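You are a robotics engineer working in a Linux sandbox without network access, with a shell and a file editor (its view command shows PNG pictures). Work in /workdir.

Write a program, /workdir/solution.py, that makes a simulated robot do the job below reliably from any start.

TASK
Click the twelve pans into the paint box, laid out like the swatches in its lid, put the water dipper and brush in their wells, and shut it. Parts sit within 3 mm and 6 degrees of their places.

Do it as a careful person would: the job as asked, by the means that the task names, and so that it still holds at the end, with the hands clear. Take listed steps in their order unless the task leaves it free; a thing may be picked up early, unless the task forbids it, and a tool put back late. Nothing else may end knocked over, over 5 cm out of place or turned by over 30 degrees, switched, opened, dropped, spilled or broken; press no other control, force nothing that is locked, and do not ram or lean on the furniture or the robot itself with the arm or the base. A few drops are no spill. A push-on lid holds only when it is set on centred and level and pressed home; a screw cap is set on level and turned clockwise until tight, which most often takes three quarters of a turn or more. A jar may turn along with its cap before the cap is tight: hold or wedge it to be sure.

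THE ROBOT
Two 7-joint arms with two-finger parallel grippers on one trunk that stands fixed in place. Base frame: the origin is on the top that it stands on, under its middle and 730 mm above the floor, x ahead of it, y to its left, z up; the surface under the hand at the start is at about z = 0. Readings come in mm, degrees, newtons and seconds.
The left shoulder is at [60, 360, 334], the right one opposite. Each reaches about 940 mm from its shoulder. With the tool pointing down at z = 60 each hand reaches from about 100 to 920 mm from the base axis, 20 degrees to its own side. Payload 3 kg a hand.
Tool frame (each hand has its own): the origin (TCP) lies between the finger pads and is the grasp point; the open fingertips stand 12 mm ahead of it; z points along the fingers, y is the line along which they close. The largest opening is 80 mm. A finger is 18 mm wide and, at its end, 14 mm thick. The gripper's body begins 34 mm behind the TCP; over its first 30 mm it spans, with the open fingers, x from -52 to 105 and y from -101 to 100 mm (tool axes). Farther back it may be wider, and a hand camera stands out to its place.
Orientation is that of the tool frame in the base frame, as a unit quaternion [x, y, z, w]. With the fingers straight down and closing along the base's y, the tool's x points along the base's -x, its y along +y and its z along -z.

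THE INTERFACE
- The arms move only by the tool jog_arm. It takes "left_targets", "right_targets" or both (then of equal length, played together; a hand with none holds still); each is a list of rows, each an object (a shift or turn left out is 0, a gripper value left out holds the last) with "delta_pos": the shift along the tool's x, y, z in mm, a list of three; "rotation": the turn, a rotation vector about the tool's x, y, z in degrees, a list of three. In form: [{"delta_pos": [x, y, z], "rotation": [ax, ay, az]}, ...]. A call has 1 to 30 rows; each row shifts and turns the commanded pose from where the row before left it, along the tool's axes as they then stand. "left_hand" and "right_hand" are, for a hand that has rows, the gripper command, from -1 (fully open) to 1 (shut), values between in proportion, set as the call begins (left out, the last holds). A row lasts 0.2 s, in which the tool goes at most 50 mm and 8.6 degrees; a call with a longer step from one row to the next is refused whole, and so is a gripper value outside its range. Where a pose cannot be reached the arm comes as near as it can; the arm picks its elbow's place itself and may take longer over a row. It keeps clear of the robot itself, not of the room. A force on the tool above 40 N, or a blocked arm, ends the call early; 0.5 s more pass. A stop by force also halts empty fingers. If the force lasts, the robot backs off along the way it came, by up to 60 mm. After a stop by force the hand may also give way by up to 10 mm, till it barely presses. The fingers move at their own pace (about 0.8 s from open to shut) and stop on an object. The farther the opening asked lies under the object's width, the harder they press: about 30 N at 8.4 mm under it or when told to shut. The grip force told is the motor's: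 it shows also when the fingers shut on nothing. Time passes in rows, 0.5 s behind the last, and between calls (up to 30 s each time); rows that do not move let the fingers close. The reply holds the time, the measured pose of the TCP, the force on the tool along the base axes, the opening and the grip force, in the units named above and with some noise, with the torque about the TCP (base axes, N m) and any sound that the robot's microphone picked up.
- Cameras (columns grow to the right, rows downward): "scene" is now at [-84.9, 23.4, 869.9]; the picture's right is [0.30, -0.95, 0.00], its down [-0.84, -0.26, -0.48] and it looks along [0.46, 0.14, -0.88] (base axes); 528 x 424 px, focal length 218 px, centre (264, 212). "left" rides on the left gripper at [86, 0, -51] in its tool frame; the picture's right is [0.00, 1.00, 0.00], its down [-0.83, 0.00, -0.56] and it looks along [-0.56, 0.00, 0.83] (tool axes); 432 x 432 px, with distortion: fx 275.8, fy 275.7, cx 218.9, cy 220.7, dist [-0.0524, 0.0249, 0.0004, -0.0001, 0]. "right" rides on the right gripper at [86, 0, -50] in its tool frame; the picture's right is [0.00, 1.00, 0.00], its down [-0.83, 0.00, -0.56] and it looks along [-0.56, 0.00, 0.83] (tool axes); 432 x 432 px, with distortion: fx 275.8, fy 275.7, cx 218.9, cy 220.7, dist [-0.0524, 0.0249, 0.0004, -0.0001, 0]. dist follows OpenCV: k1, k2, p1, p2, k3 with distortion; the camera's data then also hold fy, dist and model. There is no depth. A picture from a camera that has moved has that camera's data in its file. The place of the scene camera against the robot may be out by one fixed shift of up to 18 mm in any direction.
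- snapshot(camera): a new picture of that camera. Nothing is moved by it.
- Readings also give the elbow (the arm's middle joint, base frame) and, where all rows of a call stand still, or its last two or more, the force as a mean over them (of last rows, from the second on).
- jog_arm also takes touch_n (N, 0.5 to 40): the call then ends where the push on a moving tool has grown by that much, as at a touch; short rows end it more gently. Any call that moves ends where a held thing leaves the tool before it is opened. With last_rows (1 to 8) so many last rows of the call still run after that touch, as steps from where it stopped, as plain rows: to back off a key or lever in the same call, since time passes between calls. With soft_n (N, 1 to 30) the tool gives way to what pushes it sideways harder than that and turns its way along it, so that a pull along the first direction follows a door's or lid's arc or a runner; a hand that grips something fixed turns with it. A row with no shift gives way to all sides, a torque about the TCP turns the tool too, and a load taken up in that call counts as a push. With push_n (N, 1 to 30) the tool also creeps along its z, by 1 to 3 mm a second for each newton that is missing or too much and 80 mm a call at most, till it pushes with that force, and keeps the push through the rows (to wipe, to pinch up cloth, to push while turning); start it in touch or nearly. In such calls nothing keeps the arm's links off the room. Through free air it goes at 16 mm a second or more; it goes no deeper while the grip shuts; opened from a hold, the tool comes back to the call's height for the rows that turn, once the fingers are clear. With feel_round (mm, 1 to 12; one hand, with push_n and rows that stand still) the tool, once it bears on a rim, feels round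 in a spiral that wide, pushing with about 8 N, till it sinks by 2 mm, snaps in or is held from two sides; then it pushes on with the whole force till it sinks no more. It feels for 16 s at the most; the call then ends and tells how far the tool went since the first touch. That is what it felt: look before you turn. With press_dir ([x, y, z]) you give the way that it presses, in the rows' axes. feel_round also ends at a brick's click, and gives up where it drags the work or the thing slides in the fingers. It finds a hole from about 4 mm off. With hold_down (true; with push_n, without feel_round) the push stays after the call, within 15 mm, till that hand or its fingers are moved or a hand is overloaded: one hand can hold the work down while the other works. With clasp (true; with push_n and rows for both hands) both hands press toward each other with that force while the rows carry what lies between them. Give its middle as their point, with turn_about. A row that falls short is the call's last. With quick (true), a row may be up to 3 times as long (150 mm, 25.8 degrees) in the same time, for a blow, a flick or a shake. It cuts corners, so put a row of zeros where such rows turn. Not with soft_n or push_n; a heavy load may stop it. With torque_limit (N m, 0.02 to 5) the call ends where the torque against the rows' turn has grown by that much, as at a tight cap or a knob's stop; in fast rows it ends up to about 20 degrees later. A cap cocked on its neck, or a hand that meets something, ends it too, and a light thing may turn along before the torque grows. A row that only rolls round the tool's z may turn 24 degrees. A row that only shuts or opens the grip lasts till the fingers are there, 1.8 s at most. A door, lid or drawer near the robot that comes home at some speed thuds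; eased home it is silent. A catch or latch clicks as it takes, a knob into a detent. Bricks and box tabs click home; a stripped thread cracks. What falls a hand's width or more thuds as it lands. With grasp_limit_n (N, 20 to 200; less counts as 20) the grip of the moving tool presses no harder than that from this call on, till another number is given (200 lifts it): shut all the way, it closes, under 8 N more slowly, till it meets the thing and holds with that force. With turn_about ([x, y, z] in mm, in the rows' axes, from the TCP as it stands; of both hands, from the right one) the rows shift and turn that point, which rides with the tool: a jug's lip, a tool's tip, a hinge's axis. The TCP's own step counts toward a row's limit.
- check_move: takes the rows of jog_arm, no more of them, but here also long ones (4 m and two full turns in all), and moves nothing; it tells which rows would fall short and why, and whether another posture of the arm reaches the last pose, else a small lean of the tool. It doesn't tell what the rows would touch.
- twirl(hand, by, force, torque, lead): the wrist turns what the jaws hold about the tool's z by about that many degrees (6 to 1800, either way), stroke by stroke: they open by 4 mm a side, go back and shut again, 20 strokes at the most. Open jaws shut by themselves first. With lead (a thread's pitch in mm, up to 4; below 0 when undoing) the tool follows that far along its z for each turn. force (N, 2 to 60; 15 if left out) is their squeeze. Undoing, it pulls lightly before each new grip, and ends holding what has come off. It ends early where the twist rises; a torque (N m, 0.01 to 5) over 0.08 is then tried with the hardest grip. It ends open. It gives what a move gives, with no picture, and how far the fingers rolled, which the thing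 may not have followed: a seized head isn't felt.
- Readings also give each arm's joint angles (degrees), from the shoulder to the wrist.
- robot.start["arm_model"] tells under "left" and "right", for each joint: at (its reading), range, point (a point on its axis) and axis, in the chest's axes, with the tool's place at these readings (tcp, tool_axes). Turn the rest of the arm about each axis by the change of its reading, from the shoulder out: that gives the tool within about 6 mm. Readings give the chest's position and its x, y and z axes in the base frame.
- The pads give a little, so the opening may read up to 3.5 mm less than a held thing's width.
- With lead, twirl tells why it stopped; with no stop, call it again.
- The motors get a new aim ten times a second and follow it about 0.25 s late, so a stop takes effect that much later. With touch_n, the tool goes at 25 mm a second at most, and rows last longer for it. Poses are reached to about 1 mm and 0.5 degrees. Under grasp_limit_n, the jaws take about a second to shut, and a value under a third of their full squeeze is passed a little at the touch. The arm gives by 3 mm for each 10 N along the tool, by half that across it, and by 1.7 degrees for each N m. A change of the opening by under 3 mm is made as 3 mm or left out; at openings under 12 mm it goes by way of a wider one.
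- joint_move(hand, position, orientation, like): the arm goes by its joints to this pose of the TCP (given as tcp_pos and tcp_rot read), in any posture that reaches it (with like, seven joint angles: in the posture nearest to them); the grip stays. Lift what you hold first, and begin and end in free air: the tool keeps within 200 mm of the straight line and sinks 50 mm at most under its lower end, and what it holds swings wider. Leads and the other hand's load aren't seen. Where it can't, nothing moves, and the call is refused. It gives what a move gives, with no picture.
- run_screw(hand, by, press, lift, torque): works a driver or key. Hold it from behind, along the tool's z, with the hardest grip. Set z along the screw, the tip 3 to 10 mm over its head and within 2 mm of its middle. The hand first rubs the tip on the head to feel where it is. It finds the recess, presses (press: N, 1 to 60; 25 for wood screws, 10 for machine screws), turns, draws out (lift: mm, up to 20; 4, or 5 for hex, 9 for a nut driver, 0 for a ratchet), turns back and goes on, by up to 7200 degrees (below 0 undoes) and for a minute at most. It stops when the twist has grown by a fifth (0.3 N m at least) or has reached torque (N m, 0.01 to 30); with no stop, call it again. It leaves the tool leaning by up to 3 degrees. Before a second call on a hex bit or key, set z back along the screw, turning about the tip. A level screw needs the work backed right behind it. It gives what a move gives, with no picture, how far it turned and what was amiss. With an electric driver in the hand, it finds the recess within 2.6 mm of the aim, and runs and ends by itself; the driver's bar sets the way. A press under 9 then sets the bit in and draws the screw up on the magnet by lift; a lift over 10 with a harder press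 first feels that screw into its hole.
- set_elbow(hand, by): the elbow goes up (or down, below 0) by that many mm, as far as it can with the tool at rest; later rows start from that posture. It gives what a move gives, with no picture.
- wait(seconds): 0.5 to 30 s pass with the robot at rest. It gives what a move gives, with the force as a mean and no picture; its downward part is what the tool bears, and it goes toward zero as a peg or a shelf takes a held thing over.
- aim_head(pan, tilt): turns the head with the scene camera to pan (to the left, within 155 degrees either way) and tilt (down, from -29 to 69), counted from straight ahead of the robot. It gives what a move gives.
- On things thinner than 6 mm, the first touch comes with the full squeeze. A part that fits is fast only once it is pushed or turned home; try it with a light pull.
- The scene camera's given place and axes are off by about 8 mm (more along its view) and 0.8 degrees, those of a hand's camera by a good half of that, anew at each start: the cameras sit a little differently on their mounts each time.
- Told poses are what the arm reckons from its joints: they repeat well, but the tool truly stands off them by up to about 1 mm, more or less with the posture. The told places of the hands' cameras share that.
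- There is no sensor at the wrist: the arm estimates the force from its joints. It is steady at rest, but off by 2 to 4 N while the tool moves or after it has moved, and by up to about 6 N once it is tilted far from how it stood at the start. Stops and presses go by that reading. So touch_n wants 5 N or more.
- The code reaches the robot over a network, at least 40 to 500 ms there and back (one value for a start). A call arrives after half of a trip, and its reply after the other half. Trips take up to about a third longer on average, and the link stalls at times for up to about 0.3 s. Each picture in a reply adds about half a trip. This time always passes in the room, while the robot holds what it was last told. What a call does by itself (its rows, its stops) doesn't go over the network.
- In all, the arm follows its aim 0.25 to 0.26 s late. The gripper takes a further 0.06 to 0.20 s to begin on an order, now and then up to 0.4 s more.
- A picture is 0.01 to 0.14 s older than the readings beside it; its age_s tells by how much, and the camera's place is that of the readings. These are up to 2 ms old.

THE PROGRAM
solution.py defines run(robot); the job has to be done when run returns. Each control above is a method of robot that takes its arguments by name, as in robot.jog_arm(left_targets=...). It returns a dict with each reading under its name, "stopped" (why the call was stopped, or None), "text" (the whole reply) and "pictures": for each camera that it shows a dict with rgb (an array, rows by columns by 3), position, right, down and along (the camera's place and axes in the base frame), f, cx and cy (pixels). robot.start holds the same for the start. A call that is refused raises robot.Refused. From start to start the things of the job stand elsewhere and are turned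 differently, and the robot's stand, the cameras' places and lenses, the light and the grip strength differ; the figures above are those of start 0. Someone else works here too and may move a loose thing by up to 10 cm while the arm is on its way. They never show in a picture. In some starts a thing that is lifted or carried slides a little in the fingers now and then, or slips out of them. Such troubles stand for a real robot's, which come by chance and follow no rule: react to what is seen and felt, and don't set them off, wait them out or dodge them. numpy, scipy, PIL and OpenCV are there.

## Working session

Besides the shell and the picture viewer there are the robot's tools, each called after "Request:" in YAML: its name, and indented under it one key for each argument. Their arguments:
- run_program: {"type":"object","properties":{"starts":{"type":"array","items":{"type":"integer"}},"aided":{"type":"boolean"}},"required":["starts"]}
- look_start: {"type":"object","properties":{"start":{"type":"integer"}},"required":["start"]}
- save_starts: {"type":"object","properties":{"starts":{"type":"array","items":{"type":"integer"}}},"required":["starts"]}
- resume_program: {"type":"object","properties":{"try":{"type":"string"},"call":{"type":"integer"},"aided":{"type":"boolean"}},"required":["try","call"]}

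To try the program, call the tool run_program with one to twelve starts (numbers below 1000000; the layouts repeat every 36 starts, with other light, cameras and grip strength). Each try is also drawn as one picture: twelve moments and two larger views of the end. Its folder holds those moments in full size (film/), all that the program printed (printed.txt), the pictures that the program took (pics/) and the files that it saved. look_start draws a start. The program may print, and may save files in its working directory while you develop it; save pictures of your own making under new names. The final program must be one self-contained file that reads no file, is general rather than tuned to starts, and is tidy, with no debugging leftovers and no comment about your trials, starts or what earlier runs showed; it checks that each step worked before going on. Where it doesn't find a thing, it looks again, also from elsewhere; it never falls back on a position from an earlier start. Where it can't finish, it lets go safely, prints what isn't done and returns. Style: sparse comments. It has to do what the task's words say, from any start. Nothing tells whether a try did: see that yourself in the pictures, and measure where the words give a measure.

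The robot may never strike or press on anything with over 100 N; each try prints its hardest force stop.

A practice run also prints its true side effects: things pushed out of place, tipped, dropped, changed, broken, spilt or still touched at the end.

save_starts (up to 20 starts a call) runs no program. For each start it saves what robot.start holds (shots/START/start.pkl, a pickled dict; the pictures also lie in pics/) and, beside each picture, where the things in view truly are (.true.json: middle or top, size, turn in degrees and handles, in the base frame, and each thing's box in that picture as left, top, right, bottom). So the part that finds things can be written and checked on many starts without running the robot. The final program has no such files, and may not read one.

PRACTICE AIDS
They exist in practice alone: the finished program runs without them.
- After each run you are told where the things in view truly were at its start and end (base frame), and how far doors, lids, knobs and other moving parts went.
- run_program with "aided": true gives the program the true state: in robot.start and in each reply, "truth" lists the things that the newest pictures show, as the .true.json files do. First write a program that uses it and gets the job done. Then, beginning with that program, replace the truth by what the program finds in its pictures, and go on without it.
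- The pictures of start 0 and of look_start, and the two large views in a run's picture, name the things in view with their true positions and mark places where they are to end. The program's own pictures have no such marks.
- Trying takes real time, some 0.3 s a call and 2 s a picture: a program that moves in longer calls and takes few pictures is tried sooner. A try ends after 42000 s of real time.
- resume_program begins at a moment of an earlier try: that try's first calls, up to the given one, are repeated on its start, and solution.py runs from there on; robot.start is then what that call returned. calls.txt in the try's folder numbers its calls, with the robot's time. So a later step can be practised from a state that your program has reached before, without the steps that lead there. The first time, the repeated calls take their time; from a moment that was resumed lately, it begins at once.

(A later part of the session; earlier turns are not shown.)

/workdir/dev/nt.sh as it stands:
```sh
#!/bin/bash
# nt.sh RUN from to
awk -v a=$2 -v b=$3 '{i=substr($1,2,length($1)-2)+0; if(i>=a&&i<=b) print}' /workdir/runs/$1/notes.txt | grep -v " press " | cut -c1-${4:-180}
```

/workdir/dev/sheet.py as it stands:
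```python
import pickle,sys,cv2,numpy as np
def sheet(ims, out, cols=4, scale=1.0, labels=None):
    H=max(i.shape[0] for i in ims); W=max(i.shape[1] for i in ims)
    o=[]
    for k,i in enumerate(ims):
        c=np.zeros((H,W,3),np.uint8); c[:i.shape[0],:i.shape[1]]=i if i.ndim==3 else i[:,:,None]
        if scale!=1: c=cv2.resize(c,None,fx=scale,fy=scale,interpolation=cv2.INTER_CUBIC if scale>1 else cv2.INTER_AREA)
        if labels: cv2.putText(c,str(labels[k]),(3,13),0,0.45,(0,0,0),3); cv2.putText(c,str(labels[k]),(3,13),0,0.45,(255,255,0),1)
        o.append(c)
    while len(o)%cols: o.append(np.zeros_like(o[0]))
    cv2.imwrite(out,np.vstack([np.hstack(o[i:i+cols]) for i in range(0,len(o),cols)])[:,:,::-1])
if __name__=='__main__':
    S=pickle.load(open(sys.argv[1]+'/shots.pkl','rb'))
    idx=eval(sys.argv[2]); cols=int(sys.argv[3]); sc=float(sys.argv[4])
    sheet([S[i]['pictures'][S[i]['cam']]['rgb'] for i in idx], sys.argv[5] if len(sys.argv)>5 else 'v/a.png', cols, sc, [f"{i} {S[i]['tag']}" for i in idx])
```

Request:
run_program:
  starts: [61,62,63,65,66,67,68,69,70,92]

```text
start 61: the program ran to its end; ended at 945 s after 672 calls; force stops 0; side effects: none; picture: runs/024_start61/film.png
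truly, at the start (base frame, mm): paint box middle [550.0, 100.0, 15.0], turned -180.0 degrees; water dipper middle [300.0, -16.0, 17.0], turned -177.0 degrees; watercolor brush middle [855.0, -25.0, 14.0], turned 170.0 degrees; yellow paint pan middle [413.0, 156.0, 15.0], turned -27.0 degrees; orange paint pan middle [199.0, 95.0, 15.0], turned 32.0 degrees; red paint pan middle [298.0, 148.0, 15.0], turned 69.0 degrees; pink paint pan middle [748.0, 325.0, 7.0], turned 62.0 degrees; purple paint pan middle [306.0, 62.0, 15.0], turned -22.0 degrees; blue paint pan middle [710.0, 78.0, 15.0], turned -160.0 degrees; teal paint pan middle [287.0, 231.0, 7.0], turned -140.0 degrees; green paint pan middle [525.0, 226.0, 7.0], turned 46.0 degrees; beige paint pan middle [812.0, 77.0, 15.0], turned -16.0 degrees; brown paint pan middle [592.0, 283.0, 7.0], turned -89.0 degrees; gray paint pan middle [909.0, 110.0, 15.0], turned -69.0 degrees; black paint pan middle [401.0, 93.0, 15.0], turned 13.0 degrees; paint box lid middle [550.0, -35.0, 46.0], turned to 150.0 degrees (shut 0.0, open 150.0)
truly, at the end (base frame, mm): paint box middle [551.0, 100.0, 15.0], turned -180.0 degrees; water dipper middle [478.0, 78.0, 26.0], turned 64.0 degrees; watercolor brush middle [551.0, 149.0, 23.0], turned 180.0 degrees; yellow paint pan middle [629.0, 56.0, 24.0], turned 0.0 degrees; orange paint pan middle [605.0, 56.0, 24.0], turned -180.0 degrees; red paint pan middle [582.0, 56.0, 24.0], turned 180.0 degrees; pink paint pan middle [558.0, 56.0, 24.0], turned 0.0 degrees; purple paint pan middle [535.0, 56.0, 24.0], turned 0.0 degrees; blue paint pan middle [511.0, 56.0, 24.0], turned -180.0 degrees; teal paint pan middle [629.0, 106.0, 24.0], turned 0.0 degrees; green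 paint pan middle [605.0, 106.0, 24.0], turned 0.0 degrees; beige paint pan middle [582.0, 106.0, 24.0], turned 0.0 degrees; brown paint pan middle [558.0, 106.0, 24.0], turned 0.0 degrees; gray paint pan middle [535.0, 106.0, 24.0], turned -1.0 degrees; black paint pan middle [511.0, 106.0, 24.0], turned 0.0 degrees; paint box lid middle [551.0, 101.0, 35.0], turned to -0.0 degrees (shut 0.0, open 150.0)
truly, parts that move: paint box lid turns from 0 (shut) to 150 (open) degrees: 150 at the start, -0 to 150 on the way, -0 at the end
Trying again: the part slipped out of the fingers.
The paint box is filled and shut.
cpu 54 s, wall 966 s, 673 calls, 84 pictures

start 62: the program ran to its end; ended at 1224 s after 943 calls; force stops 0; side effects: none; picture: runs/024_start62/film.png
truly, at the start (base frame, mm): paint box middle [550.0, 150.0, 15.0], turned -180.0 degrees; water dipper middle [323.0, 16.0, 17.0], turned 93.0 degrees; watercolor brush middle [846.0, 25.0, 14.0], turned -35.0 degrees; yellow paint pan middle [387.0, 110.0, 15.0], turned -174.0 degrees; orange paint pan middle [300.0, 298.0, 7.0], turned -175.0 degrees; red paint pan middle [184.0, 176.0, 15.0], turned 5.0 degrees; pink paint pan middle [581.0, 272.0, 7.0], turned 36.0 degrees; purple paint pan middle [235.0, 317.0, 7.0], turned 123.0 degrees; blue paint pan middle [755.0, 194.0, 15.0], turned -81.0 degrees; teal paint pan middle [327.0, 151.0, 15.0], turned -47.0 degrees; green paint pan middle [687.0, 215.0, 15.0], turned 7.0 degrees; beige paint pan middle [818.0, 131.0, 15.0], turned -122.0 degrees; brown paint pan middle [662.0, 356.0, 7.0], turned -119.0 degrees; black paint pan middle [499.0, 313.0, 7.0], turned 60.0 degrees; paint box lid middle [550.0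, 15.0, 46.0], turned to 150.0 degrees (shut 0.0, open 150.0); paint box leaflet middle [547.0, -249.0, 133.0], turned 177.0 degrees
truly, at the end (base frame, mm): paint box middle [551.0, 150.0, 15.0], turned -180.0 degrees; water dipper middle [478.0, 128.0, 26.0], turned 19.0 degrees; watercolor brush middle [281.0, 16.0, 14.0], turned 90.0 degrees; yellow paint pan middle [629.0, 106.0, 24.0], turned 180.0 degrees; orange paint pan middle [605.0, 106.0, 24.0], turned -180.0 degrees; red paint pan middle [582.0, 106.0, 24.0], turned 0.0 degrees; pink paint pan middle [558.0, 106.0, 24.0], turned 0.0 degrees; purple paint pan middle [535.0, 106.0, 24.0], turned -180.0 degrees; blue paint pan middle [511.0, 106.0, 24.0], turned 179.0 degrees; teal paint pan middle [629.0, 156.0, 24.0], turned 0.0 degrees; green paint pan middle [605.0, 156.0, 24.0], turned 0.0 degrees; beige paint pan middle [582.0, 156.0, 24.0], turned -180.0 degrees; brown paint pan middle [558.0, 156.0, 24.0], turned -180.0 degrees; gray paint pan middle [535.0, 156.0, 24.0], turned 0.0 degrees; black paint pan middle [511.0, 156.0, 24.0], turned 0.0 degrees; paint box lid middle [551.0, 15.0, 46.0], turned to 150.0 degrees (shut 0.0, open 150.0)
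truly, parts that move: paint box lid turns from 0 (shut) to 150 (open) degrees: 150 at the start, 150 to 150 on the way, 150 at the end
Not done: 1 brush not in place, lid not shut.
cpu 200 s, wall 1275 s, 944 calls, 183 pictures

start 63: the program ran to its end; ended at 1048 s after 767 calls; force stops 0; side effects: none; picture: runs/024_start63/film.png
truly, at the start (base frame, mm): paint box middle [450.0, 100.0, 15.0], turned -180.0 degrees; water dipper middle [160.0, -27.0, 17.0], turned -134.0 degrees; watercolor brush middle [678.0, -69.0, 14.0], turned 77.0 degrees; yellow paint pan middle [367.0, 296.0, 7.0], turned -74.0 degrees; orange paint pan middle [71.0, 103.0, 15.0], turned 159.0 degrees; red paint pan middle [204.0, 300.0, 7.0], turned 96.0 degrees; pink paint pan middle [642.0, 300.0, 7.0], turned 7.0 degrees; purple paint pan middle [188.0, 246.0, 7.0], turned 11.0 degrees; blue paint pan middle [435.0, 312.0, 7.0], turned -29.0 degrees; teal paint pan middle [122.0, 110.0, 15.0], turned -52.0 degrees; green paint pan middle [509.0, 244.0, 7.0], turned -64.0 degrees; beige paint pan middle [626.0, 52.0, 15.0], turned 21.0 degrees; brown paint pan middle [442.0, 234.0, 7.0], turned -148.0 degrees; gray paint pan middle [758.0, 230.0, 7.0], turned -27.0 degrees; black paint pan middle [256.0, 54.0, 15.0], turned 32.0 degrees; paint box lid middle [450.0, -35.0, 46.0], turned to 150.0 degrees (shut 0.0, open 150.0)
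truly, at the end (base frame, mm): paint box middle [451.0, 100.0, 15.0], turned 180.0 degrees; water dipper middle [378.0, 78.0, 26.0], turned -178.0 degrees; watercolor brush middle [451.0, 148.0, 23.0], turned 180.0 degrees; yellow paint pan middle [529.0, 56.0, 24.0], turned 0.0 degrees; orange paint pan middle [505.0, 56.0, 24.0], turned 180.0 degrees; red paint pan middle [482.0, 56.0, 24.0], turned 180.0 degrees; pink paint pan middle [458.0, 56.0, 24.0], turned 0.0 degrees; purple paint pan middle [435.0, 56.0, 24.0], turned 0.0 degrees; blue paint pan middle [411.0, 56.0, 24.0], turned 180.0 degrees; teal paint pan middle [529.0, 106.0, 24.0], turned 0.0 degrees; green paint pan middle [505.0, 106.0, 24.0], turned 0.0 degrees; beige paint pan middle [482.0, 106.0, 24.0], turned 0.0 degrees; brown paint pan middle [458.0, 106.0, 24.0], turned 180.0 degrees; gray paint pan middle [435.0, 106.0, 24.0], turned 179.0 degrees; black paint pan middle [411.0, 106.0, 24.0], turned 0.0 degrees; paint box lid middle [451.0, 101.0, 35.0], turned to -0.0 degrees (shut 0.0, open 150.0)
truly, parts that move: paint box lid turns from 0 (shut) to 150 (open) degrees: 150 at the start, -0 to 150 on the way, -0 at the end
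Trying again: the part slipped out of the fingers.
Trying again: the colour of a pan is in doubt.
The paint box is filled and shut.
cpu 85 s, wall 1043 s, 768 calls, 107 pictures

start 65: the program ran to its end; ended at 817 s after 689 calls; force stops 0; side effects: none; picture: runs/024_start65/film.png
truly, at the start (base frame, mm): paint box middle [450.0, 100.0, 15.0], turned 180.0 degrees; water dipper middle [187.0, -87.0, 17.0], turned 157.0 degrees; watercolor brush middle [667.0, -79.0, 14.0], turned 152.0 degrees; yellow paint pan middle [420.0, 209.0, 7.0], turned -173.0 degrees; orange paint pan middle [233.0, 296.0, 7.0], turned 57.0 degrees; red paint pan middle [108.0, 63.0, 15.0], turned -98.0 degrees; pink paint pan middle [552.0, 304.0, 7.0], turned 45.0 degrees; purple paint pan middle [167.0, 124.0, 15.0], turned 69.0 degrees; blue paint pan middle [656.0, 181.0, 12.0], turned -115.0 degrees; teal paint pan middle [97.0, 147.0, 15.0], turned 30.0 degrees; green paint pan middle [695.0, 110.0, 15.0], turned -134.0 degrees; beige paint pan middle [761.0, 223.0, 7.0], turned -85.0 degrees; brown paint pan middle [583.0, 215.0, 7.0], turned 100.0 degrees; gray paint pan middle [748.0, 58.0, 15.0], turned 134.0 degrees; black paint pan middle [372.0, 279.0, 7.0], turned 112.0 degrees; paint box lid middle [450.0, -35.0, 46.0], turned to 150.0 degrees (shut 0.0, open 150.0)
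truly, at the end (base frame, mm): paint box middle [451.0, 100.0, 15.0], turned 180.0 degrees; water dipper middle [377.0, 78.0, 26.0], turned 39.0 degrees; watercolor brush middle [450.0, 150.0, 23.0], turned 180.0 degrees; yellow paint pan middle [529.0, 56.0, 24.0], turned 180.0 degrees; orange paint pan middle [505.0, 56.0, 24.0], turned 0.0 degrees; red paint pan middle [482.0, 56.0, 24.0], turned 0.0 degrees; pink paint pan middle [458.0, 56.0, 24.0], turned 0.0 degrees; purple paint pan middle [435.0, 56.0, 24.0], turned -180.0 degrees; blue paint pan middle [411.0, 56.0, 24.0], turned 180.0 degrees; teal paint pan middle [529.0, 106.0, 24.0], turned -180.0 degrees; green paint pan middle [505.0, 106.0, 24.0], turned -180.0 degrees; beige paint pan middle [482.0, 106.0, 24.0], turned -180.0 degrees; brown paint pan middle [458.0, 106.0, 24.0], turned -180.0 degrees; gray paint pan middle [435.0, 106.0, 24.0], turned -180.0 degrees; black paint pan middle [411.0, 106.0, 24.0], turned 0.0 degrees; paint box lid middle [451.0, 101.0, 35.0], turned to -0.0 degrees (shut 0.0, open 150.0)
truly, parts that move: paint box lid turns from 0 (shut) to 150 (open) degrees: 150 at the start, -0 to 150 on the way, -0 at the end
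The paint box is filled and shut.
cpu 71 s, wall 882 s, 690 calls, 92 pictures

start 66: the program ran to its end; ended at 866 s after 696 calls; force stops 0; side effects: none; picture: runs/024_start66/film.png
truly, at the start (base frame, mm): paint box middle [529.0, 149.0, 15.0], turned -168.0 degrees; water dipper middle [280.0, 30.0, 17.0], turned 46.0 degrees; watercolor brush middle [810.0, 0.0, 14.0], turned -176.0 degrees; yellow paint pan middle [455.0, 301.0, 7.0], turned 35.0 degrees; orange paint pan middle [330.0, 366.0, 7.0], turned -164.0 degrees; red paint pan middle [272.0, 142.0, 15.0], turned -150.0 degrees; pink paint pan middle [680.0, 142.0, 15.0], turned 176.0 degrees; purple paint pan middle [246.0, 205.0, 15.0], turned 25.0 degrees; blue paint pan middle [783.0, 136.0, 15.0], turned 150.0 degrees; teal paint pan middle [200.0, 144.0, 15.0], turned -100.0 degrees; green paint pan middle [749.0, 378.0, 7.0], turned 100.0 degrees; beige paint pan middle [834.0, 373.0, 7.0], turned -112.0 degrees; brown paint pan middle [652.0, 357.0, 7.0], turned 127.0 degrees; gray paint pan middle [898.0, 164.0, 15.0], turned -154.0 degrees; black paint pan middle [504.0, 271.0, 7.0], turned -97.0 degrees; paint box lid middle [558.0, 17.0, 46.0], turned to 150.0 degrees (shut 0.0, open 150.0)
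truly, at the end (base frame, mm): paint box middle [530.0, 149.0, 15.0], turned -168.0 degrees; water dipper middle [463.0, 112.0, 26.0], turned -33.0 degrees; watercolor brush middle [519.0, 197.0, 23.0], turned -168.0 degrees; yellow paint pan middle [615.0, 123.0, 24.0], turned 12.0 degrees; orange paint pan middle [592.0, 118.0, 24.0], turned -168.0 degrees; red paint pan middle [569.0, 113.0, 24.0], turned -168.0 degrees; pink paint pan middle [546.0, 107.0, 24.0], turned -168.0 degrees; purple paint pan middle [524.0, 102.0, 24.0], turned 12.0 degrees; blue paint pan middle [501.0, 97.0, 24.0], turned 12.0 degrees; teal paint pan middle [605.0, 171.0, 24.0], turned 13.0 degrees; green paint pan middle [582.0, 166.0, 24.0], turned 12.0 degrees; beige paint pan middle [559.0, 161.0, 24.0], turned -168.0 degrees; brown paint pan middle [536.0, 156.0, 24.0], turned -168.0 degrees; gray paint pan middle [513.0, 151.0, 24.0], turned -167.0 degrees; black paint pan middle [490.0, 146.0, 24.0], turned -168.0 degrees; paint box lid middle [530.0, 150.0, 35.0], turned to -0.0 degrees (shut 0.0, open 150.0)
truly, parts that move: paint box lid turns from 0 (shut) to 150 (open) degrees: 150 at the start, -0 to 150 on the way, -0 at the end
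The paint box is filled and shut.
cpu 53 s, wall 910 s, 697 calls, 84 pictures

start 67: the program ran to its end; ended at 1229 s after 877 calls; force stops 0; side effects: none; picture: runs/024_start67/film.png
truly, at the start (base frame, mm): paint box middle [550.0, 100.0, 15.0], turned -180.0 degrees; water dipper middle [264.0, -8.0, 17.0], turned -84.0 degrees; watercolor brush middle [794.0, -79.0, 14.0], turned 119.0 degrees; yellow paint pan middle [404.0, 159.0, 15.0], turned 146.0 degrees; orange paint pan middle [237.0, 293.0, 7.0], turned -162.0 degrees; red paint pan middle [270.0, 141.0, 15.0], turned -22.0 degrees; pink paint pan middle [750.0, 145.0, 15.0], turned 46.0 degrees; purple paint pan middle [275.0, 56.0, 15.0], turned 2.0 degrees; blue paint pan middle [688.0, 158.0, 15.0], turned 165.0 degrees; teal paint pan middle [292.0, 272.0, 7.0], turned 144.0 degrees; green paint pan middle [797.0, 215.0, 7.0], turned 131.0 degrees; beige paint pan middle [900.0, 170.0, 15.0], turned 8.0 degrees; brown paint pan middle [713.0, 91.0, 15.0], turned 170.0 degrees; gray paint pan middle [861.0, 112.0, 15.0], turned 39.0 degrees; black paint pan middle [163.0, 69.0, 12.0], turned -141.0 degrees; paint box lid middle [550.0, -35.0, 46.0], turned to 150.0 degrees (shut 0.0, open 150.0)
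truly, at the end (base frame, mm): paint box middle [551.0, 100.0, 15.0], turned -180.0 degrees; water dipper middle [478.0, 78.0, 26.0], turned 104.0 degrees; watercolor brush middle [551.0, 149.0, 23.0], turned 180.0 degrees; yellow paint pan middle [629.0, 56.0, 24.0], turned -180.0 degrees; orange paint pan middle [605.0, 56.0, 24.0], turned 180.0 degrees; red paint pan middle [582.0, 56.0, 24.0], turned 0.0 degrees; pink paint pan middle [558.0, 56.0, 24.0], turned 0.0 degrees; purple paint pan middle [535.0, 56.0, 24.0], turned 0.0 degrees; blue paint pan middle [511.0, 56.0, 24.0], turned 180.0 degrees; teal paint pan middle [629.0, 106.0, 24.0], turned -180.0 degrees; green paint pan middle [605.0, 106.0, 24.0], turned -180.0 degrees; beige paint pan middle [582.0, 106.0, 24.0], turned 180.0 degrees; brown paint pan middle [558.0, 106.0, 24.0], turned 180.0 degrees; gray paint pan middle [535.0, 106.0, 24.0], turned 0.0 degrees; black paint pan middle [511.0, 106.0, 24.0], turned 0.0 degrees; paint box lid middle [551.0, 101.0, 35.0], turned to -0.0 degrees (shut 0.0, open 150.0)
truly, parts that move: paint box lid turns from 0 (shut) to 150 (open) degrees: 150 at the start, -0 to 150 on the way, -0 at the end
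Trying again: the part slipped out of the fingers.
Trying again: the part slipped out of the fingers.
Trying again: the part slipped out of the fingers.
Trying again: the dipper does not lie as it did.
The paint box is filled and shut.
cpu 93 s, wall 1178 s, 878 calls, 121 pictures

start 68: the program ran to its end; ended at 908 s after 673 calls; force stops 0; side effects: none; picture: runs/024_start68/film.png
truly, at the start (base frame, mm): paint box middle [556.0, 66.0, 15.0], turned 148.0 degrees; water dipper middle [265.0, -58.0, 17.0], turned -170.0 degrees; watercolor brush middle [782.0, -45.0, 14.0], turned -127.0 degrees; yellow paint pan middle [406.0, 236.0, 7.0], turned 0.0 degrees; orange paint pan middle [245.0, 339.0, 7.0], turned 60.0 degrees; red paint pan middle [276.0, 240.0, 7.0], turned -70.0 degrees; pink paint pan middle [704.0, 93.0, 15.0], turned 16.0 degrees; purple paint pan middle [325.0, 78.0, 15.0], turned 164.0 degrees; blue paint pan middle [683.0, 339.0, 7.0], turned 106.0 degrees; teal paint pan middle [232.0, 73.0, 15.0], turned -122.0 degrees; green paint pan middle [678.0, 258.0, 7.0], turned -29.0 degrees; beige paint pan middle [836.0, 133.0, 15.0], turned 78.0 degrees; brown paint pan middle [616.0, 226.0, 7.0], turned -106.0 degrees; gray paint pan middle [881.0, 173.0, 15.0], turned 163.0 degrees; black paint pan middle [392.0, 169.0, 15.0], turned 108.0 degrees; paint box leaflet middle [583.0, -308.0, 133.0], turned -174.0 degrees
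truly, at the end (base frame, mm): paint box middle [557.0, 66.0, 15.0], turned 148.0 degrees; water dipper middle [483.0, 86.0, 26.0], turned 84.0 degrees; watercolor brush middle [583.0, 107.0, 23.0], turned 148.0 degrees; yellow paint pan middle [600.0, -13.0, 24.0], turned -32.0 degrees; orange paint pan middle [580.0, -1.0, 24.0], turned -32.0 degrees; red paint pan middle [560.0, 12.0, 24.0], turned -32.0 degrees; pink paint pan middle [540.0, 24.0, 24.0], turned -32.0 degrees; purple paint pan middle [520.0, 37.0, 24.0], turned 148.0 degrees; blue paint pan middle [500.0, 49.0, 24.0], turned -32.0 degrees; teal paint pan middle [626.0, 29.0, 24.0], turned -32.0 degrees; green paint pan middle [606.0, 42.0, 24.0], turned -32.0 degrees; beige paint pan middle [586.0, 54.0, 24.0], turned -32.0 degrees; brown paint pan middle [567.0, 67.0, 24.0], turned -32.0 degrees; gray paint pan middle [547.0, 79.0, 24.0], turned -32.0 degrees; black paint pan middle [527.0, 92.0, 24.0], turned 148.0 degrees; paint box lid middle [557.0, 66.0, 35.0], turned to -0.0 degrees (shut 0.0, open 150.0)
truly, parts that move: paint box lid turns from 0 (shut) to 150 (open) degrees: 150 at the start, -0 to 150 on the way, -0 at the end
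The paint box is filled and shut.
cpu 53 s, wall 930 s, 674 calls, 81 pictures

start 69: the program ran to its end; ended at 852 s after 676 calls; force stops 0; side effects: none; picture: runs/024_start69/film.png
truly, at the start (base frame, mm): paint box middle [439.0, 187.0, 14.0], turned -167.0 degrees; water dipper middle [171.0, -6.0, 17.0], turned -114.0 degrees; watercolor brush middle [662.0, -53.0, 14.0], turned 135.0 degrees; yellow paint pan middle [341.0, 61.0, 15.0], turned 179.0 degrees; orange paint pan middle [210.0, 250.0, 7.0], turned -66.0 degrees; red paint pan middle [141.0, 208.0, 7.0], turned -106.0 degrees; pink paint pan middle [639.0, 94.0, 15.0], turned -94.0 degrees; purple paint pan middle [74.0, 146.0, 15.0], turned 176.0 degrees; blue paint pan middle [606.0, 131.0, 15.0], turned 108.0 degrees; teal paint pan middle [209.0, 168.0, 15.0], turned 127.0 degrees; green paint pan middle [576.0, 224.0, 7.0], turned 177.0 degrees; beige paint pan middle [759.0, 165.0, 15.0], turned -34.0 degrees; brown paint pan middle [551.0, 311.0, 7.0], turned -108.0 degrees; gray paint pan middle [718.0, 331.0, 7.0], turned -49.0 degrees; black paint pan middle [290.0, 78.0, 15.0], turned 173.0 degrees; paint box lid middle [469.0, 56.0, 47.0], turned to 150.0 degrees (shut 0.0, open 150.0)
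truly, at the end (base frame, mm): paint box middle [440.0, 187.0, 13.0], turned -167.0 degrees; water dipper middle [374.0, 150.0, 26.0], turned 145.0 degrees; watercolor brush middle [429.0, 236.0, 17.0], turned -167.0 degrees; yellow paint pan middle [526.0, 163.0, 24.0], turned -167.0 degrees; orange paint pan middle [503.0, 157.0, 24.0], turned 13.0 degrees; red paint pan middle [480.0, 152.0, 24.0], turned 13.0 degrees; pink paint pan middle [457.0, 147.0, 25.0], turned -167.0 degrees; purple paint pan middle [435.0, 141.0, 25.0], turned -167.0 degrees; blue paint pan middle [412.0, 136.0, 26.0], turned 13.0 degrees; teal paint pan middle [515.0, 211.0, 20.0], turned -167.0 degrees; green paint pan middle [492.0, 206.0, 20.0], turned -167.0 degrees; beige paint pan middle [469.0, 201.0, 21.0], turned 12.0 degrees; brown paint pan middle [446.0, 195.0, 21.0], turned -167.0 degrees; gray paint pan middle [423.0, 190.0, 21.0], turned -168.0 degrees; black paint pan middle [400.0, 185.0, 22.0], turned -167.0 degrees; paint box lid middle [440.0, 190.0, 33.0], turned to -0.0 degrees (shut 0.0, open 150.0)
truly, parts that move: paint box lid turns from 0 (shut) to 150 (open) degrees: 150 at the start, -0 to 150 on the way, -0 at the end
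The paint box is filled and shut.
cpu 57 s, wall 906 s, 677 calls, 82 pictures

start 70: the program ran to its end; ended at 984 s after 705 calls; force stops 0; side effects: none; picture: runs/024_start70/film.png
truly, at the start (base frame, mm): paint box middle [450.0, 100.0, 15.0], turned 180.0 degrees; water dipper middle [165.0, -9.0, 17.0], turned 100.0 degrees; watercolor brush middle [782.0, -24.0, 14.0], turned 80.0 degrees; yellow paint pan middle [361.0, 247.0, 7.0], turned -90.0 degrees; orange paint pan middle [88.0, 140.0, 15.0], turned -36.0 degrees; red paint pan middle [145.0, 218.0, 7.0], turned 13.0 degrees; pink paint pan middle [623.0, 295.0, 7.0], turned 42.0 degrees; purple paint pan middle [94.0, 77.0, 15.0], turned 36.0 degrees; blue paint pan middle [635.0, 84.0, 15.0], turned -134.0 degrees; teal paint pan middle [207.0, 92.0, 15.0], turned -25.0 degrees; green paint pan middle [666.0, 152.0, 15.0], turned 97.0 degrees; beige paint pan middle [769.0, 189.0, 11.0], turned -162.0 degrees; brown paint pan middle [580.0, 228.0, 7.0], turned 37.0 degrees; gray paint pan middle [803.0, 104.0, 15.0], turned 6.0 degrees; black paint pan middle [307.0, 63.0, 15.0], turned 158.0 degrees; paint box lid middle [450.0, -35.0, 46.0], turned to 150.0 degrees (shut 0.0, open 150.0)
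truly, at the end (base frame, mm): paint box middle [451.0, 100.0, 15.0], turned 180.0 degrees; water dipper middle [378.0, 78.0, 26.0], turned -16.0 degrees; watercolor brush middle [451.0, 149.0, 23.0], turned 180.0 degrees; yellow paint pan middle [529.0, 56.0, 24.0], turned 0.0 degrees; orange paint pan middle [505.0, 56.0, 24.0], turned 0.0 degrees; red paint pan middle [482.0, 56.0, 24.0], turned 180.0 degrees; pink paint pan middle [458.0, 56.0, 24.0], turned 0.0 degrees; purple paint pan middle [435.0, 56.0, 24.0], turned 0.0 degrees; blue paint pan middle [411.0, 56.0, 24.0], turned -180.0 degrees; teal paint pan middle [529.0, 106.0, 24.0], turned 0.0 degrees; green paint pan middle [505.0, 106.0, 24.0], turned -180.0 degrees; beige paint pan middle [482.0, 106.0, 24.0], turned 180.0 degrees; brown paint pan middle [458.0, 106.0, 24.0], turned 0.0 degrees; gray paint pan middle [435.0, 106.0, 24.0], turned 0.0 degrees; black paint pan middle [411.0, 106.0, 24.0], turned -180.0 degrees; paint box lid middle [451.0, 101.0, 35.0], turned to -0.0 degrees (shut 0.0, open 150.0)
truly, parts that move: paint box lid turns from 0 (shut) to 150 (open) degrees: 150 at the start, -0 to 150 on the way, -0 at the end
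The paint box is filled and shut.
cpu 61 s, wall 983 s, 706 calls, 81 pictures

start 92: the program ran to its end; ended at 1358 s after 789 calls; force stops 0; side effects: none; picture: runs/024_start92/film.png
truly, at the start (base frame, mm): paint box middle [550.0, 100.0, 15.0], turned -180.0 degrees; water dipper middle [263.0, -3.0, 17.0], turned -62.0 degrees; watercolor brush middle [879.0, -12.0, 14.0], turned -42.0 degrees; yellow paint pan middle [390.0, 146.0, 15.0], turned 162.0 degrees; orange paint pan middle [308.0, 257.0, 7.0], turned 31.0 degrees; red paint pan middle [236.0, 144.0, 15.0], turned 52.0 degrees; pink paint pan middle [615.0, 273.0, 7.0], turned 87.0 degrees; purple paint pan middle [226.0, 96.0, 15.0], turned -172.0 degrees; blue paint pan middle [548.0, 246.0, 7.0], turned 48.0 degrees; teal paint pan middle [289.0, 52.0, 15.0], turned 75.0 degrees; green paint pan middle [688.0, 262.0, 7.0], turned -25.0 degrees; beige paint pan middle [915.0, 145.0, 15.0], turned 18.0 degrees; brown paint pan middle [610.0, 202.0, 7.0], turned 124.0 degrees; gray paint pan middle [865.0, 90.0, 15.0], turned -9.0 degrees; black paint pan middle [423.0, 83.0, 15.0], turned 11.0 degrees; paint box lid middle [550.0, -35.0, 46.0], turned to 150.0 degrees (shut 0.0, open 150.0)
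truly, at the end (base frame, mm): paint box middle [551.0, 100.0, 15.0], turned -180.0 degrees; water dipper middle [478.0, 78.0, 26.0], turned -155.0 degrees; watercolor brush middle [550.0, 149.0, 23.0], turned -180.0 degrees; yellow paint pan middle [629.0, 56.0, 24.0], turned 180.0 degrees; orange paint pan middle [606.0, 56.0, 24.0], turned 0.0 degrees; red paint pan middle [582.0, 56.0, 24.0], turned -180.0 degrees; pink paint pan middle [559.0, 56.0, 24.0], turned 0.0 degrees; purple paint pan middle [535.0, 56.0, 24.0], turned 180.0 degrees; blue paint pan middle [512.0, 56.0, 24.0], turned 0.0 degrees; teal paint pan middle [629.0, 106.0, 24.0], turned -180.0 degrees; green paint pan middle [606.0, 106.0, 24.0], turned 0.0 degrees; beige paint pan middle [582.0, 106.0, 24.0], turned -180.0 degrees; brown paint pan middle [559.0, 106.0, 24.0], turned -180.0 degrees; gray paint pan middle [535.0, 106.0, 24.0], turned 0.0 degrees; black paint pan middle [512.0, 106.0, 24.0], turned 0.0 degrees; paint box lid middle [551.0, 101.0, 35.0], turned to -0.0 degrees (shut 0.0, open 150.0)
truly, parts that move: paint box lid turns from 0 (shut) to 150 (open) degrees: 150 at the start, -0 to 150 on the way, -0 at the end
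Trying again: the pan has slid in the fingers.
The paint box is filled and shut.
cpu 183 s, wall 1359 s, 790 calls, 112 pictures
```

```bash
cd /workdir; python3 dev/rep.py 024 | cut -c1-150; grep -n "brush\|set down" runs/024_start62/notes.txt | tail -32; ls -la runs/024_start62
```

```text
== 024_start61
   [251] PRINT Trying again: the part slipped out of the fingers.
   [672] PRINT The paint box is filled and shut.
   [672] PRINT cpu 54 s, wall 966 s, 673 calls, 84 pictures
   out of reach 0   min track 0.82, max press 26, snaps 12, set downs 4
== 024_start62
   [935]   seated 0 [ 0.09  0.07 -0.   -0.02  0.01 -0.09] [1.57 0.2 ]
   [935]   seated 1 [-0.18 -0.05 -0.17 -0.25  0.01  0.01] [40.07  0.24]
   [938]   seated 0 [ 0.02  0.   -0.   -0.    0.    0.02] [1.12 0.2 ]
   [943] PRINT Not done: 1 brush not in place, lid not shut.
   [943] PRINT cpu 200 s, wall 1275 s, 944 calls, 183 pictures
   out of reach 0   min track 0.85, max press 21, snaps 12, set downs 5
== 024_start63
   [382] grasp right direct [  0.   0.  12.   0. 180.   0.] cost 0.00 lean 0.01 [ 36.7  26.   40.2 139.1 -40.8  26.2 -16.6]
   [510] PRINT Trying again: the part slipped out of the fingers.
   [524] STOW pan 10 1.64 [330.56 191.56   6.54] 2 t 704.00
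   [524] PRINT Trying again: the colour of a pan is in doubt.
   [767] PRINT The paint box is filled and shut.
   [767] PRINT cpu 85 s, wall 1043 s, 768 calls, 107 pictures
   out of reach 0   min track 0.81, max press 23, snaps 12, set downs 4
== 024_start65
   [689] PRINT The paint box is filled and shut.
   [689] PRINT cpu 71 s, wall 882 s, 690 calls, 92 pictures
   out of reach 0   min track 0.83, max press 24, snaps 12, set downs 4
== 024_start66
   [228]    REFUSED joint_move it found no way there; nothing moved
   [230]    REFUSED joint_move it found no way there; nothing moved
   [232]    REFUSED joint_move it found no way there; nothing moved
   [696] PRINT The paint box is filled and shut.
   [696] PRINT cpu 53 s, wall 910 s, 697 calls, 84 pictures
   out of reach 0   min track 0.82, max press 25, snaps 12, set downs 6
== 024_start67
   [121] PRINT Trying again: the part slipped out of the fingers.
   [142] PRINT Trying again: the part slipped out of the fingers.
   [154] STOW pan 11 inf [297.85 -40.05  23.1 ] 0 t 242.70
   [754] PRINT Trying again: the part slipped out of the fingers.
   [772] PRINT Trying again: the dipper does not lie as it did.
   [877] PRINT The paint box is filled and shut.
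   [877] PRINT cpu 93 s, wall 1178 s, 878 calls, 121 pictures
   out of reach 0   min track 0.82, max press 23, snaps 12, set downs 7
== 024_start68
   [613] grasp right direct [  2.    0.    9.7 180.   -0.    0. ] cost 2.00 lean 0.01 [ 28.7  67.2 -10.   52.   10.4  61.8 -32.7]
   [673] PRINT The paint box is filled and shut.
   [673] PRINT cpu 53 s, wall 930 s, 674 calls, 81 pictures
   out of reach 0   min track 0.84, max press 24, snaps 12, set downs 5
== 024_start69
   [676] PRINT The paint box is filled and shut.
   [676] PRINT cpu 57 s, wall 906 s, 677 calls, 82 pictures
   out of reach 0   min track 0.83, max press 29, snaps 12, set downs 5
== 024_start70
   [176]    REFUSED joint_move it found no way there; nothing moved
   [487] grasp right FETCH [   4.26    0.     10.55   -0.   -142.5    -0.  ] cost 16.07 lean 37.50 [ 69.3  29.4   5.9 122.6  22.6  60
   [644] grasp right FETCH [-39.26  -0.    11.16 170.45  -0.    57.86] cost 18.23 lean 37.50 [11.2 54.8  7.3 81.2 49.4 37.6 76.7]
   [687]   seated 0 [-0.1  -0.05 -0.19 -0.25 -0.05  0.03] [42.14  0.24]
   [687]   seated 13 [-0.94  0.03 -0.12 -0.   -0.29 -0.72] [41.96  0.23]
   [705] PRINT The paint box is filled and shut.
   [705] PRINT cpu 61 s, wall 983 s, 706 calls, 81 pictures
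   out of reach 0   min track 0.83, max press 25, snaps 12, set downs 5
== 024_start92
   [115] tray [510. 165.  11.] 75 0.09; [531. 165.  11.] 70 0.09; [490. 166.  11.] 67 0.17; [557. 106.  22.] 65 0.42; [548. 165.  12.
   [127] tray [625.  25.  23.] 67 0.22; [504.  25.  22.] 65 0.18; [603.  25.  23.] 63 0.19; [580.  25.  23.] 53 0.16; [637. -69.  83.
   [487] PRINT Trying again: the pan has slid in the fingers.
   [771]   seated 0 [-0.17 -0.08 -0.2  -0.32  0.01 -0.02] [42.13  0.24]
   [789] PRINT The paint box is filled and shut.
   [789] PRINT cpu 183 s, wall 1359 s, 790 calls, 112 pictures
   out of reach 0   min track 0.83, max press 23, snaps 12, set downs 6
345:[842]   place brush [281.78  14.74  13.48] tilt 0 ev 106 m 0.25 1 1
346:[845]   place brush [281.96  15.14  13.43] tilt 0 ev 118 m 0.52 1 0
347:[848]   place brush [281.86  14.85  13.48] tilt 0 ev 107 m 0.25 1 1
348:[851]   place brush [282.18  15.1   13.44] tilt 0 ev 120 m 0.51 1 0
349:[854]   place brush [281.9   14.71  13.49] tilt 0 ev 107 m 0.25 1 1
350:[857]   place brush [282.08  14.97  13.43] tilt 0 ev 119 m 0.53 1 0
351:[860]   place brush [281.83  14.72  13.49] tilt 0 ev 106 m 0.25 1 1
352:[863]   place brush [282.15  14.85  13.43] tilt 0 ev 117 m 0.43 1 0
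353:[866]   place brush [281.95  14.6   13.48] tilt 0 ev 107 m 0.25 1 1
354:[869]   place brush [281.84  15.29  13.43] tilt 0 ev 119 m 0.50 1 0
355:[872]   place brush [281.95  14.75  13.49] tilt 0 ev 107 m 0.25 1 1
356:[875]   place brush [282.02  15.13  13.44] tilt 0 ev 117 m 0.48 1 0
357:[878]   place brush [281.9   14.83  13.48] tilt 0 ev 105 m 0.25 1 1
358:[881]   place brush [282.03  15.09  13.42] tilt 0 ev 119 m 0.47 1 0
359:[884]   place brush [281.99  14.67  13.48] tilt 0 ev 107 m 0.25 1 1
360:[887]   place brush [281.85  15.    13.43] tilt 0 ev 116 m 0.52 1 0
361:[890]   place brush [282.03  14.7   13.48] tilt 0 ev 107 m 0.25 1 1
362:[893]   place brush [282.19  15.2   13.44] tilt 0 ev 118 m 0.49 1 0
363:[896]   place brush [281.87  14.62  13.47] tilt 0 ev 106 m 0.25 1 1
364:[899]   place brush [281.98  15.28  13.43] tilt 0 ev 118 m 0.49 1 0
365:[902]   place brush [281.81  14.88  13.49] tilt 0 ev 108 m 0.26 1 1
366:[905]   place brush [281.96  15.15  13.43] tilt 0 ev 118 m 0.49 1 0
367:[908]   place brush [281.76  14.6   13.48] tilt 0 ev 107 m 0.25 1 1
368:[911]   place brush [281.91  14.98  13.43] tilt 0 ev 117 m 0.45 1 0
369:[914]   place brush [282.01  14.57  13.48] tilt 0 ev 108 m 0.25 1 1
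370:[917]   place brush [281.82  14.99  13.42] tilt 0 ev 117 m 0.48 1 0
371:[920]   place brush [281.91  14.77  13.49] tilt 0 ev 107 m 0.26 1 1
372:[923]   place brush [282.09  14.69  13.43] tilt 0 ev 116 m 0.49 1 0
373:[926]   place brush [282.05  14.84  13.48] tilt 0 ev 109 m 0.26 1 1
374:[929]   place brush [281.9   14.95  13.44] tilt 0 ev 118 m 0.52 1 0
375:[932]   place brush [281.85  14.59  13.48] tilt 0 ev 108 m 0.26 1 1
395:[943] PRINT Not done: 1 brush not in place, lid not shut.
total 105148
drwxr-xr-x  4 agent agent      4096 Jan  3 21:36 .
drwxr-xr-x 67 agent agent      4096 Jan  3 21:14 ..
-rw-r--r--  1 agent agent     18802 Jan  1  1970 calls.txt
drwxr-xr-x  2 agent agent      4096 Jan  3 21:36 film
-rw-r--r--  1 agent agent   1605195 Jan  1  1970 film.png
-rw-r--r--  1 agent agent 105878494 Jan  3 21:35 log.pkl
-rw-r--r--  1 agent agent     26726 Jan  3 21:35 notes.txt
drwxr-xr-x  2 agent agent     16384 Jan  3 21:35 pics
-rw-r--r--  1 agent agent        94 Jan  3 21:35 printed.txt
-rw-r--r--  1 agent agent     95609 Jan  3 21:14 solution.py
```

```bash
cd /workdir && dev/nt.sh 024_start62 650 705 170; cat dev/lg.py; python3 dev/lg.py 024_start62 '[929,932,935,938]' 2 1.5 v/a.png; echo; dev/nt.sh 024_start92 50 150 200 | grep -v "place pan.* m 0.[6-9]"
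```

```text
[650]   place brush [281.96  14.58  13.47] tilt 0 ev 106 m 0.25 1 1
[653]   place brush [282.08  14.99  13.42] tilt 0 ev 116 m 0.45 1 0
[656]   place brush [281.85  14.76  13.48] tilt 0 ev 107 m 0.25 1 1
[659]   place brush [282.1   14.96  13.42] tilt 0 ev 118 m 0.47 1 0
[662]   place brush [281.89  14.86  13.48] tilt 0 ev 107 m 0.25 1 1
[665]   place brush [281.98  15.23  13.43] tilt 0 ev 120 m 0.50 1 0
[668]   place brush [281.9   14.78  13.48] tilt 0 ev 106 m 0.25 1 1
[671]   place brush [282.02  15.1   13.44] tilt 0 ev 120 m 0.52 1 0
[674]   place brush [282.1   14.55  13.48] tilt 0 ev 107 m 0.25 1 1
[677]   place brush [282.17  15.15  13.43] tilt 0 ev 116 m 0.47 1 0
[680]   place brush [282.07  14.71  13.48] tilt 0 ev 107 m 0.25 1 1
[683]   place brush [282.02  15.02  13.44] tilt 0 ev 118 m 0.48 1 0
[686]   place brush [281.87  14.64  13.48] tilt 0 ev 107 m 0.26 1 1
[689]   place brush [282.21  15.15  13.43] tilt 0 ev 116 m 0.49 1 0
[692]   place brush [282.03  14.77  13.49] tilt 0 ev 106 m 0.26 1 1
[695]   place brush [282.    14.8   13.43] tilt 0 ev 116 m 0.46 1 0
[698]   place brush [281.83  14.73  13.48] tilt 0 ev 106 m 0.25 1 1
[701]   place brush [281.97  15.08  13.44] tilt 0 ev 116 m 0.47 1 0
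[704]   place brush [282.16  14.77  13.48] tilt 0 ev 106 m 0.25 1 1
import pickle,sys,numpy as np
sys.path.insert(0,'/workdir/dev')
from sheet import sheet
def load(run): return pickle.load(open(f'/workdir/runs/{run}/log.pkl','rb'))
if __name__=='__main__':
    L=load(sys.argv[1]); snaps=[i for i,l in enumerate(L) if l[0]=='snapshot']
    idx=eval(sys.argv[2]); cols=int(sys.argv[3]); sc=float(sys.argv[4])
    sheet([list(L[i][2]['pictures'].values())[0]['rgb'] for i in idx], sys.argv[5] if len(sys.argv)>5 else 'v/a.png', cols, sc, idx)

[52]   track box [ 0.03 -0.08 -0.22  0.08  0.03  0.02] 0.93
[82]   place brush [880.16 -10.75  13.43] tilt 0 ev 73 m 0.51 1 1
[82]   place dipper [263.35  -2.82  16.15] tilt 0 ev 244 m 0.46 2 2
[106]   place brush [879.23 -11.06  13.45] tilt 0 ev 133 m 0.58 1 1
[106]   place dipper [263.35  -2.81  16.07] tilt 0 ev 321 m 0.45 2 3
[115] tray [510. 165.  11.] 75 0.09; [531. 165.  11.] 70 0.09; [490. 166.  11.] 67 0.17; [557. 106.  22.] 65 0.42; [548. 165.  12.] 64 0.09;
[115]   place pan [556.88 105.76  21.85] tilt 164 ev 61 m 0.44 3 0
[115]   place pan [603.34 105.77  23.65] tilt 180 ev 36 m 0.43 3 0
[115]   place pan [510.34  54.48  23.58] tilt 180 ev 63 m 0.55 3 0
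[115]   place pan [510.34  54.48  23.58] tilt 180 ev 63 m 0.55 3 0
[115]   place pan [534.42  55.12  22.46] tilt 166 ev 63 m 0.34 3 0
[115]   place pan [556.93  55.28  22.15] tilt 164 ev 71 m 0.31 3 0
[115]   place pan [603.23  54.55  23.71] tilt 180 ev 49 m 0.47 3 0
[127] tray [625.  25.  23.] 67 0.22; [504.  25.  22.] 65 0.18; [603.  25.  23.] 63 0.19; [580.  25.  23.] 53 0.16; [637. -69.  83.] 51 0.08;
[130]   place pan [714.02 185.32   6.65] tilt 168 ev 22 m 0.36 1 0
[130] STOW pan 9 0.00 [609.93 202.33   6.23] 8 t 303.20
[133] grasp left direct [  0.   0.  12. 180.  -0.   0.] cost 6.00 lean 0.01 [  7.1  30.7   8.4 121.4  -9.4  28.5 -33. ]
[136]   hover [ 0.04 -0.27  0.66 -0.02 -0.04 -0.1 ] 0.91 [610.14 202.51   6.89]
[139]   gripped 29.10 30.00 [ 0.09 -0.49  0.01]
[146]   track box [-0.46 -0.24  0.47 -0.21 -0.04 -0.08] 0.93
[146]   held [ -0.08   0.   -12.01  -0.03   0.12 179.82] slide [-0.02 -0.02  0.06] [ 0.    0.49 -0.02] [ 51.67  51.73 -11.52]
[147]   above [-0.07  0.17 -0.4 ] [ 0.12 -0.16 -0.3 ]
[148]   touch [0.43 0.48 3.6 ] [-0.8  0.6 -1. ]
[149]   touch [0.44 0.38 1.4 ] [-0.1 -0.1 -0.4]
```

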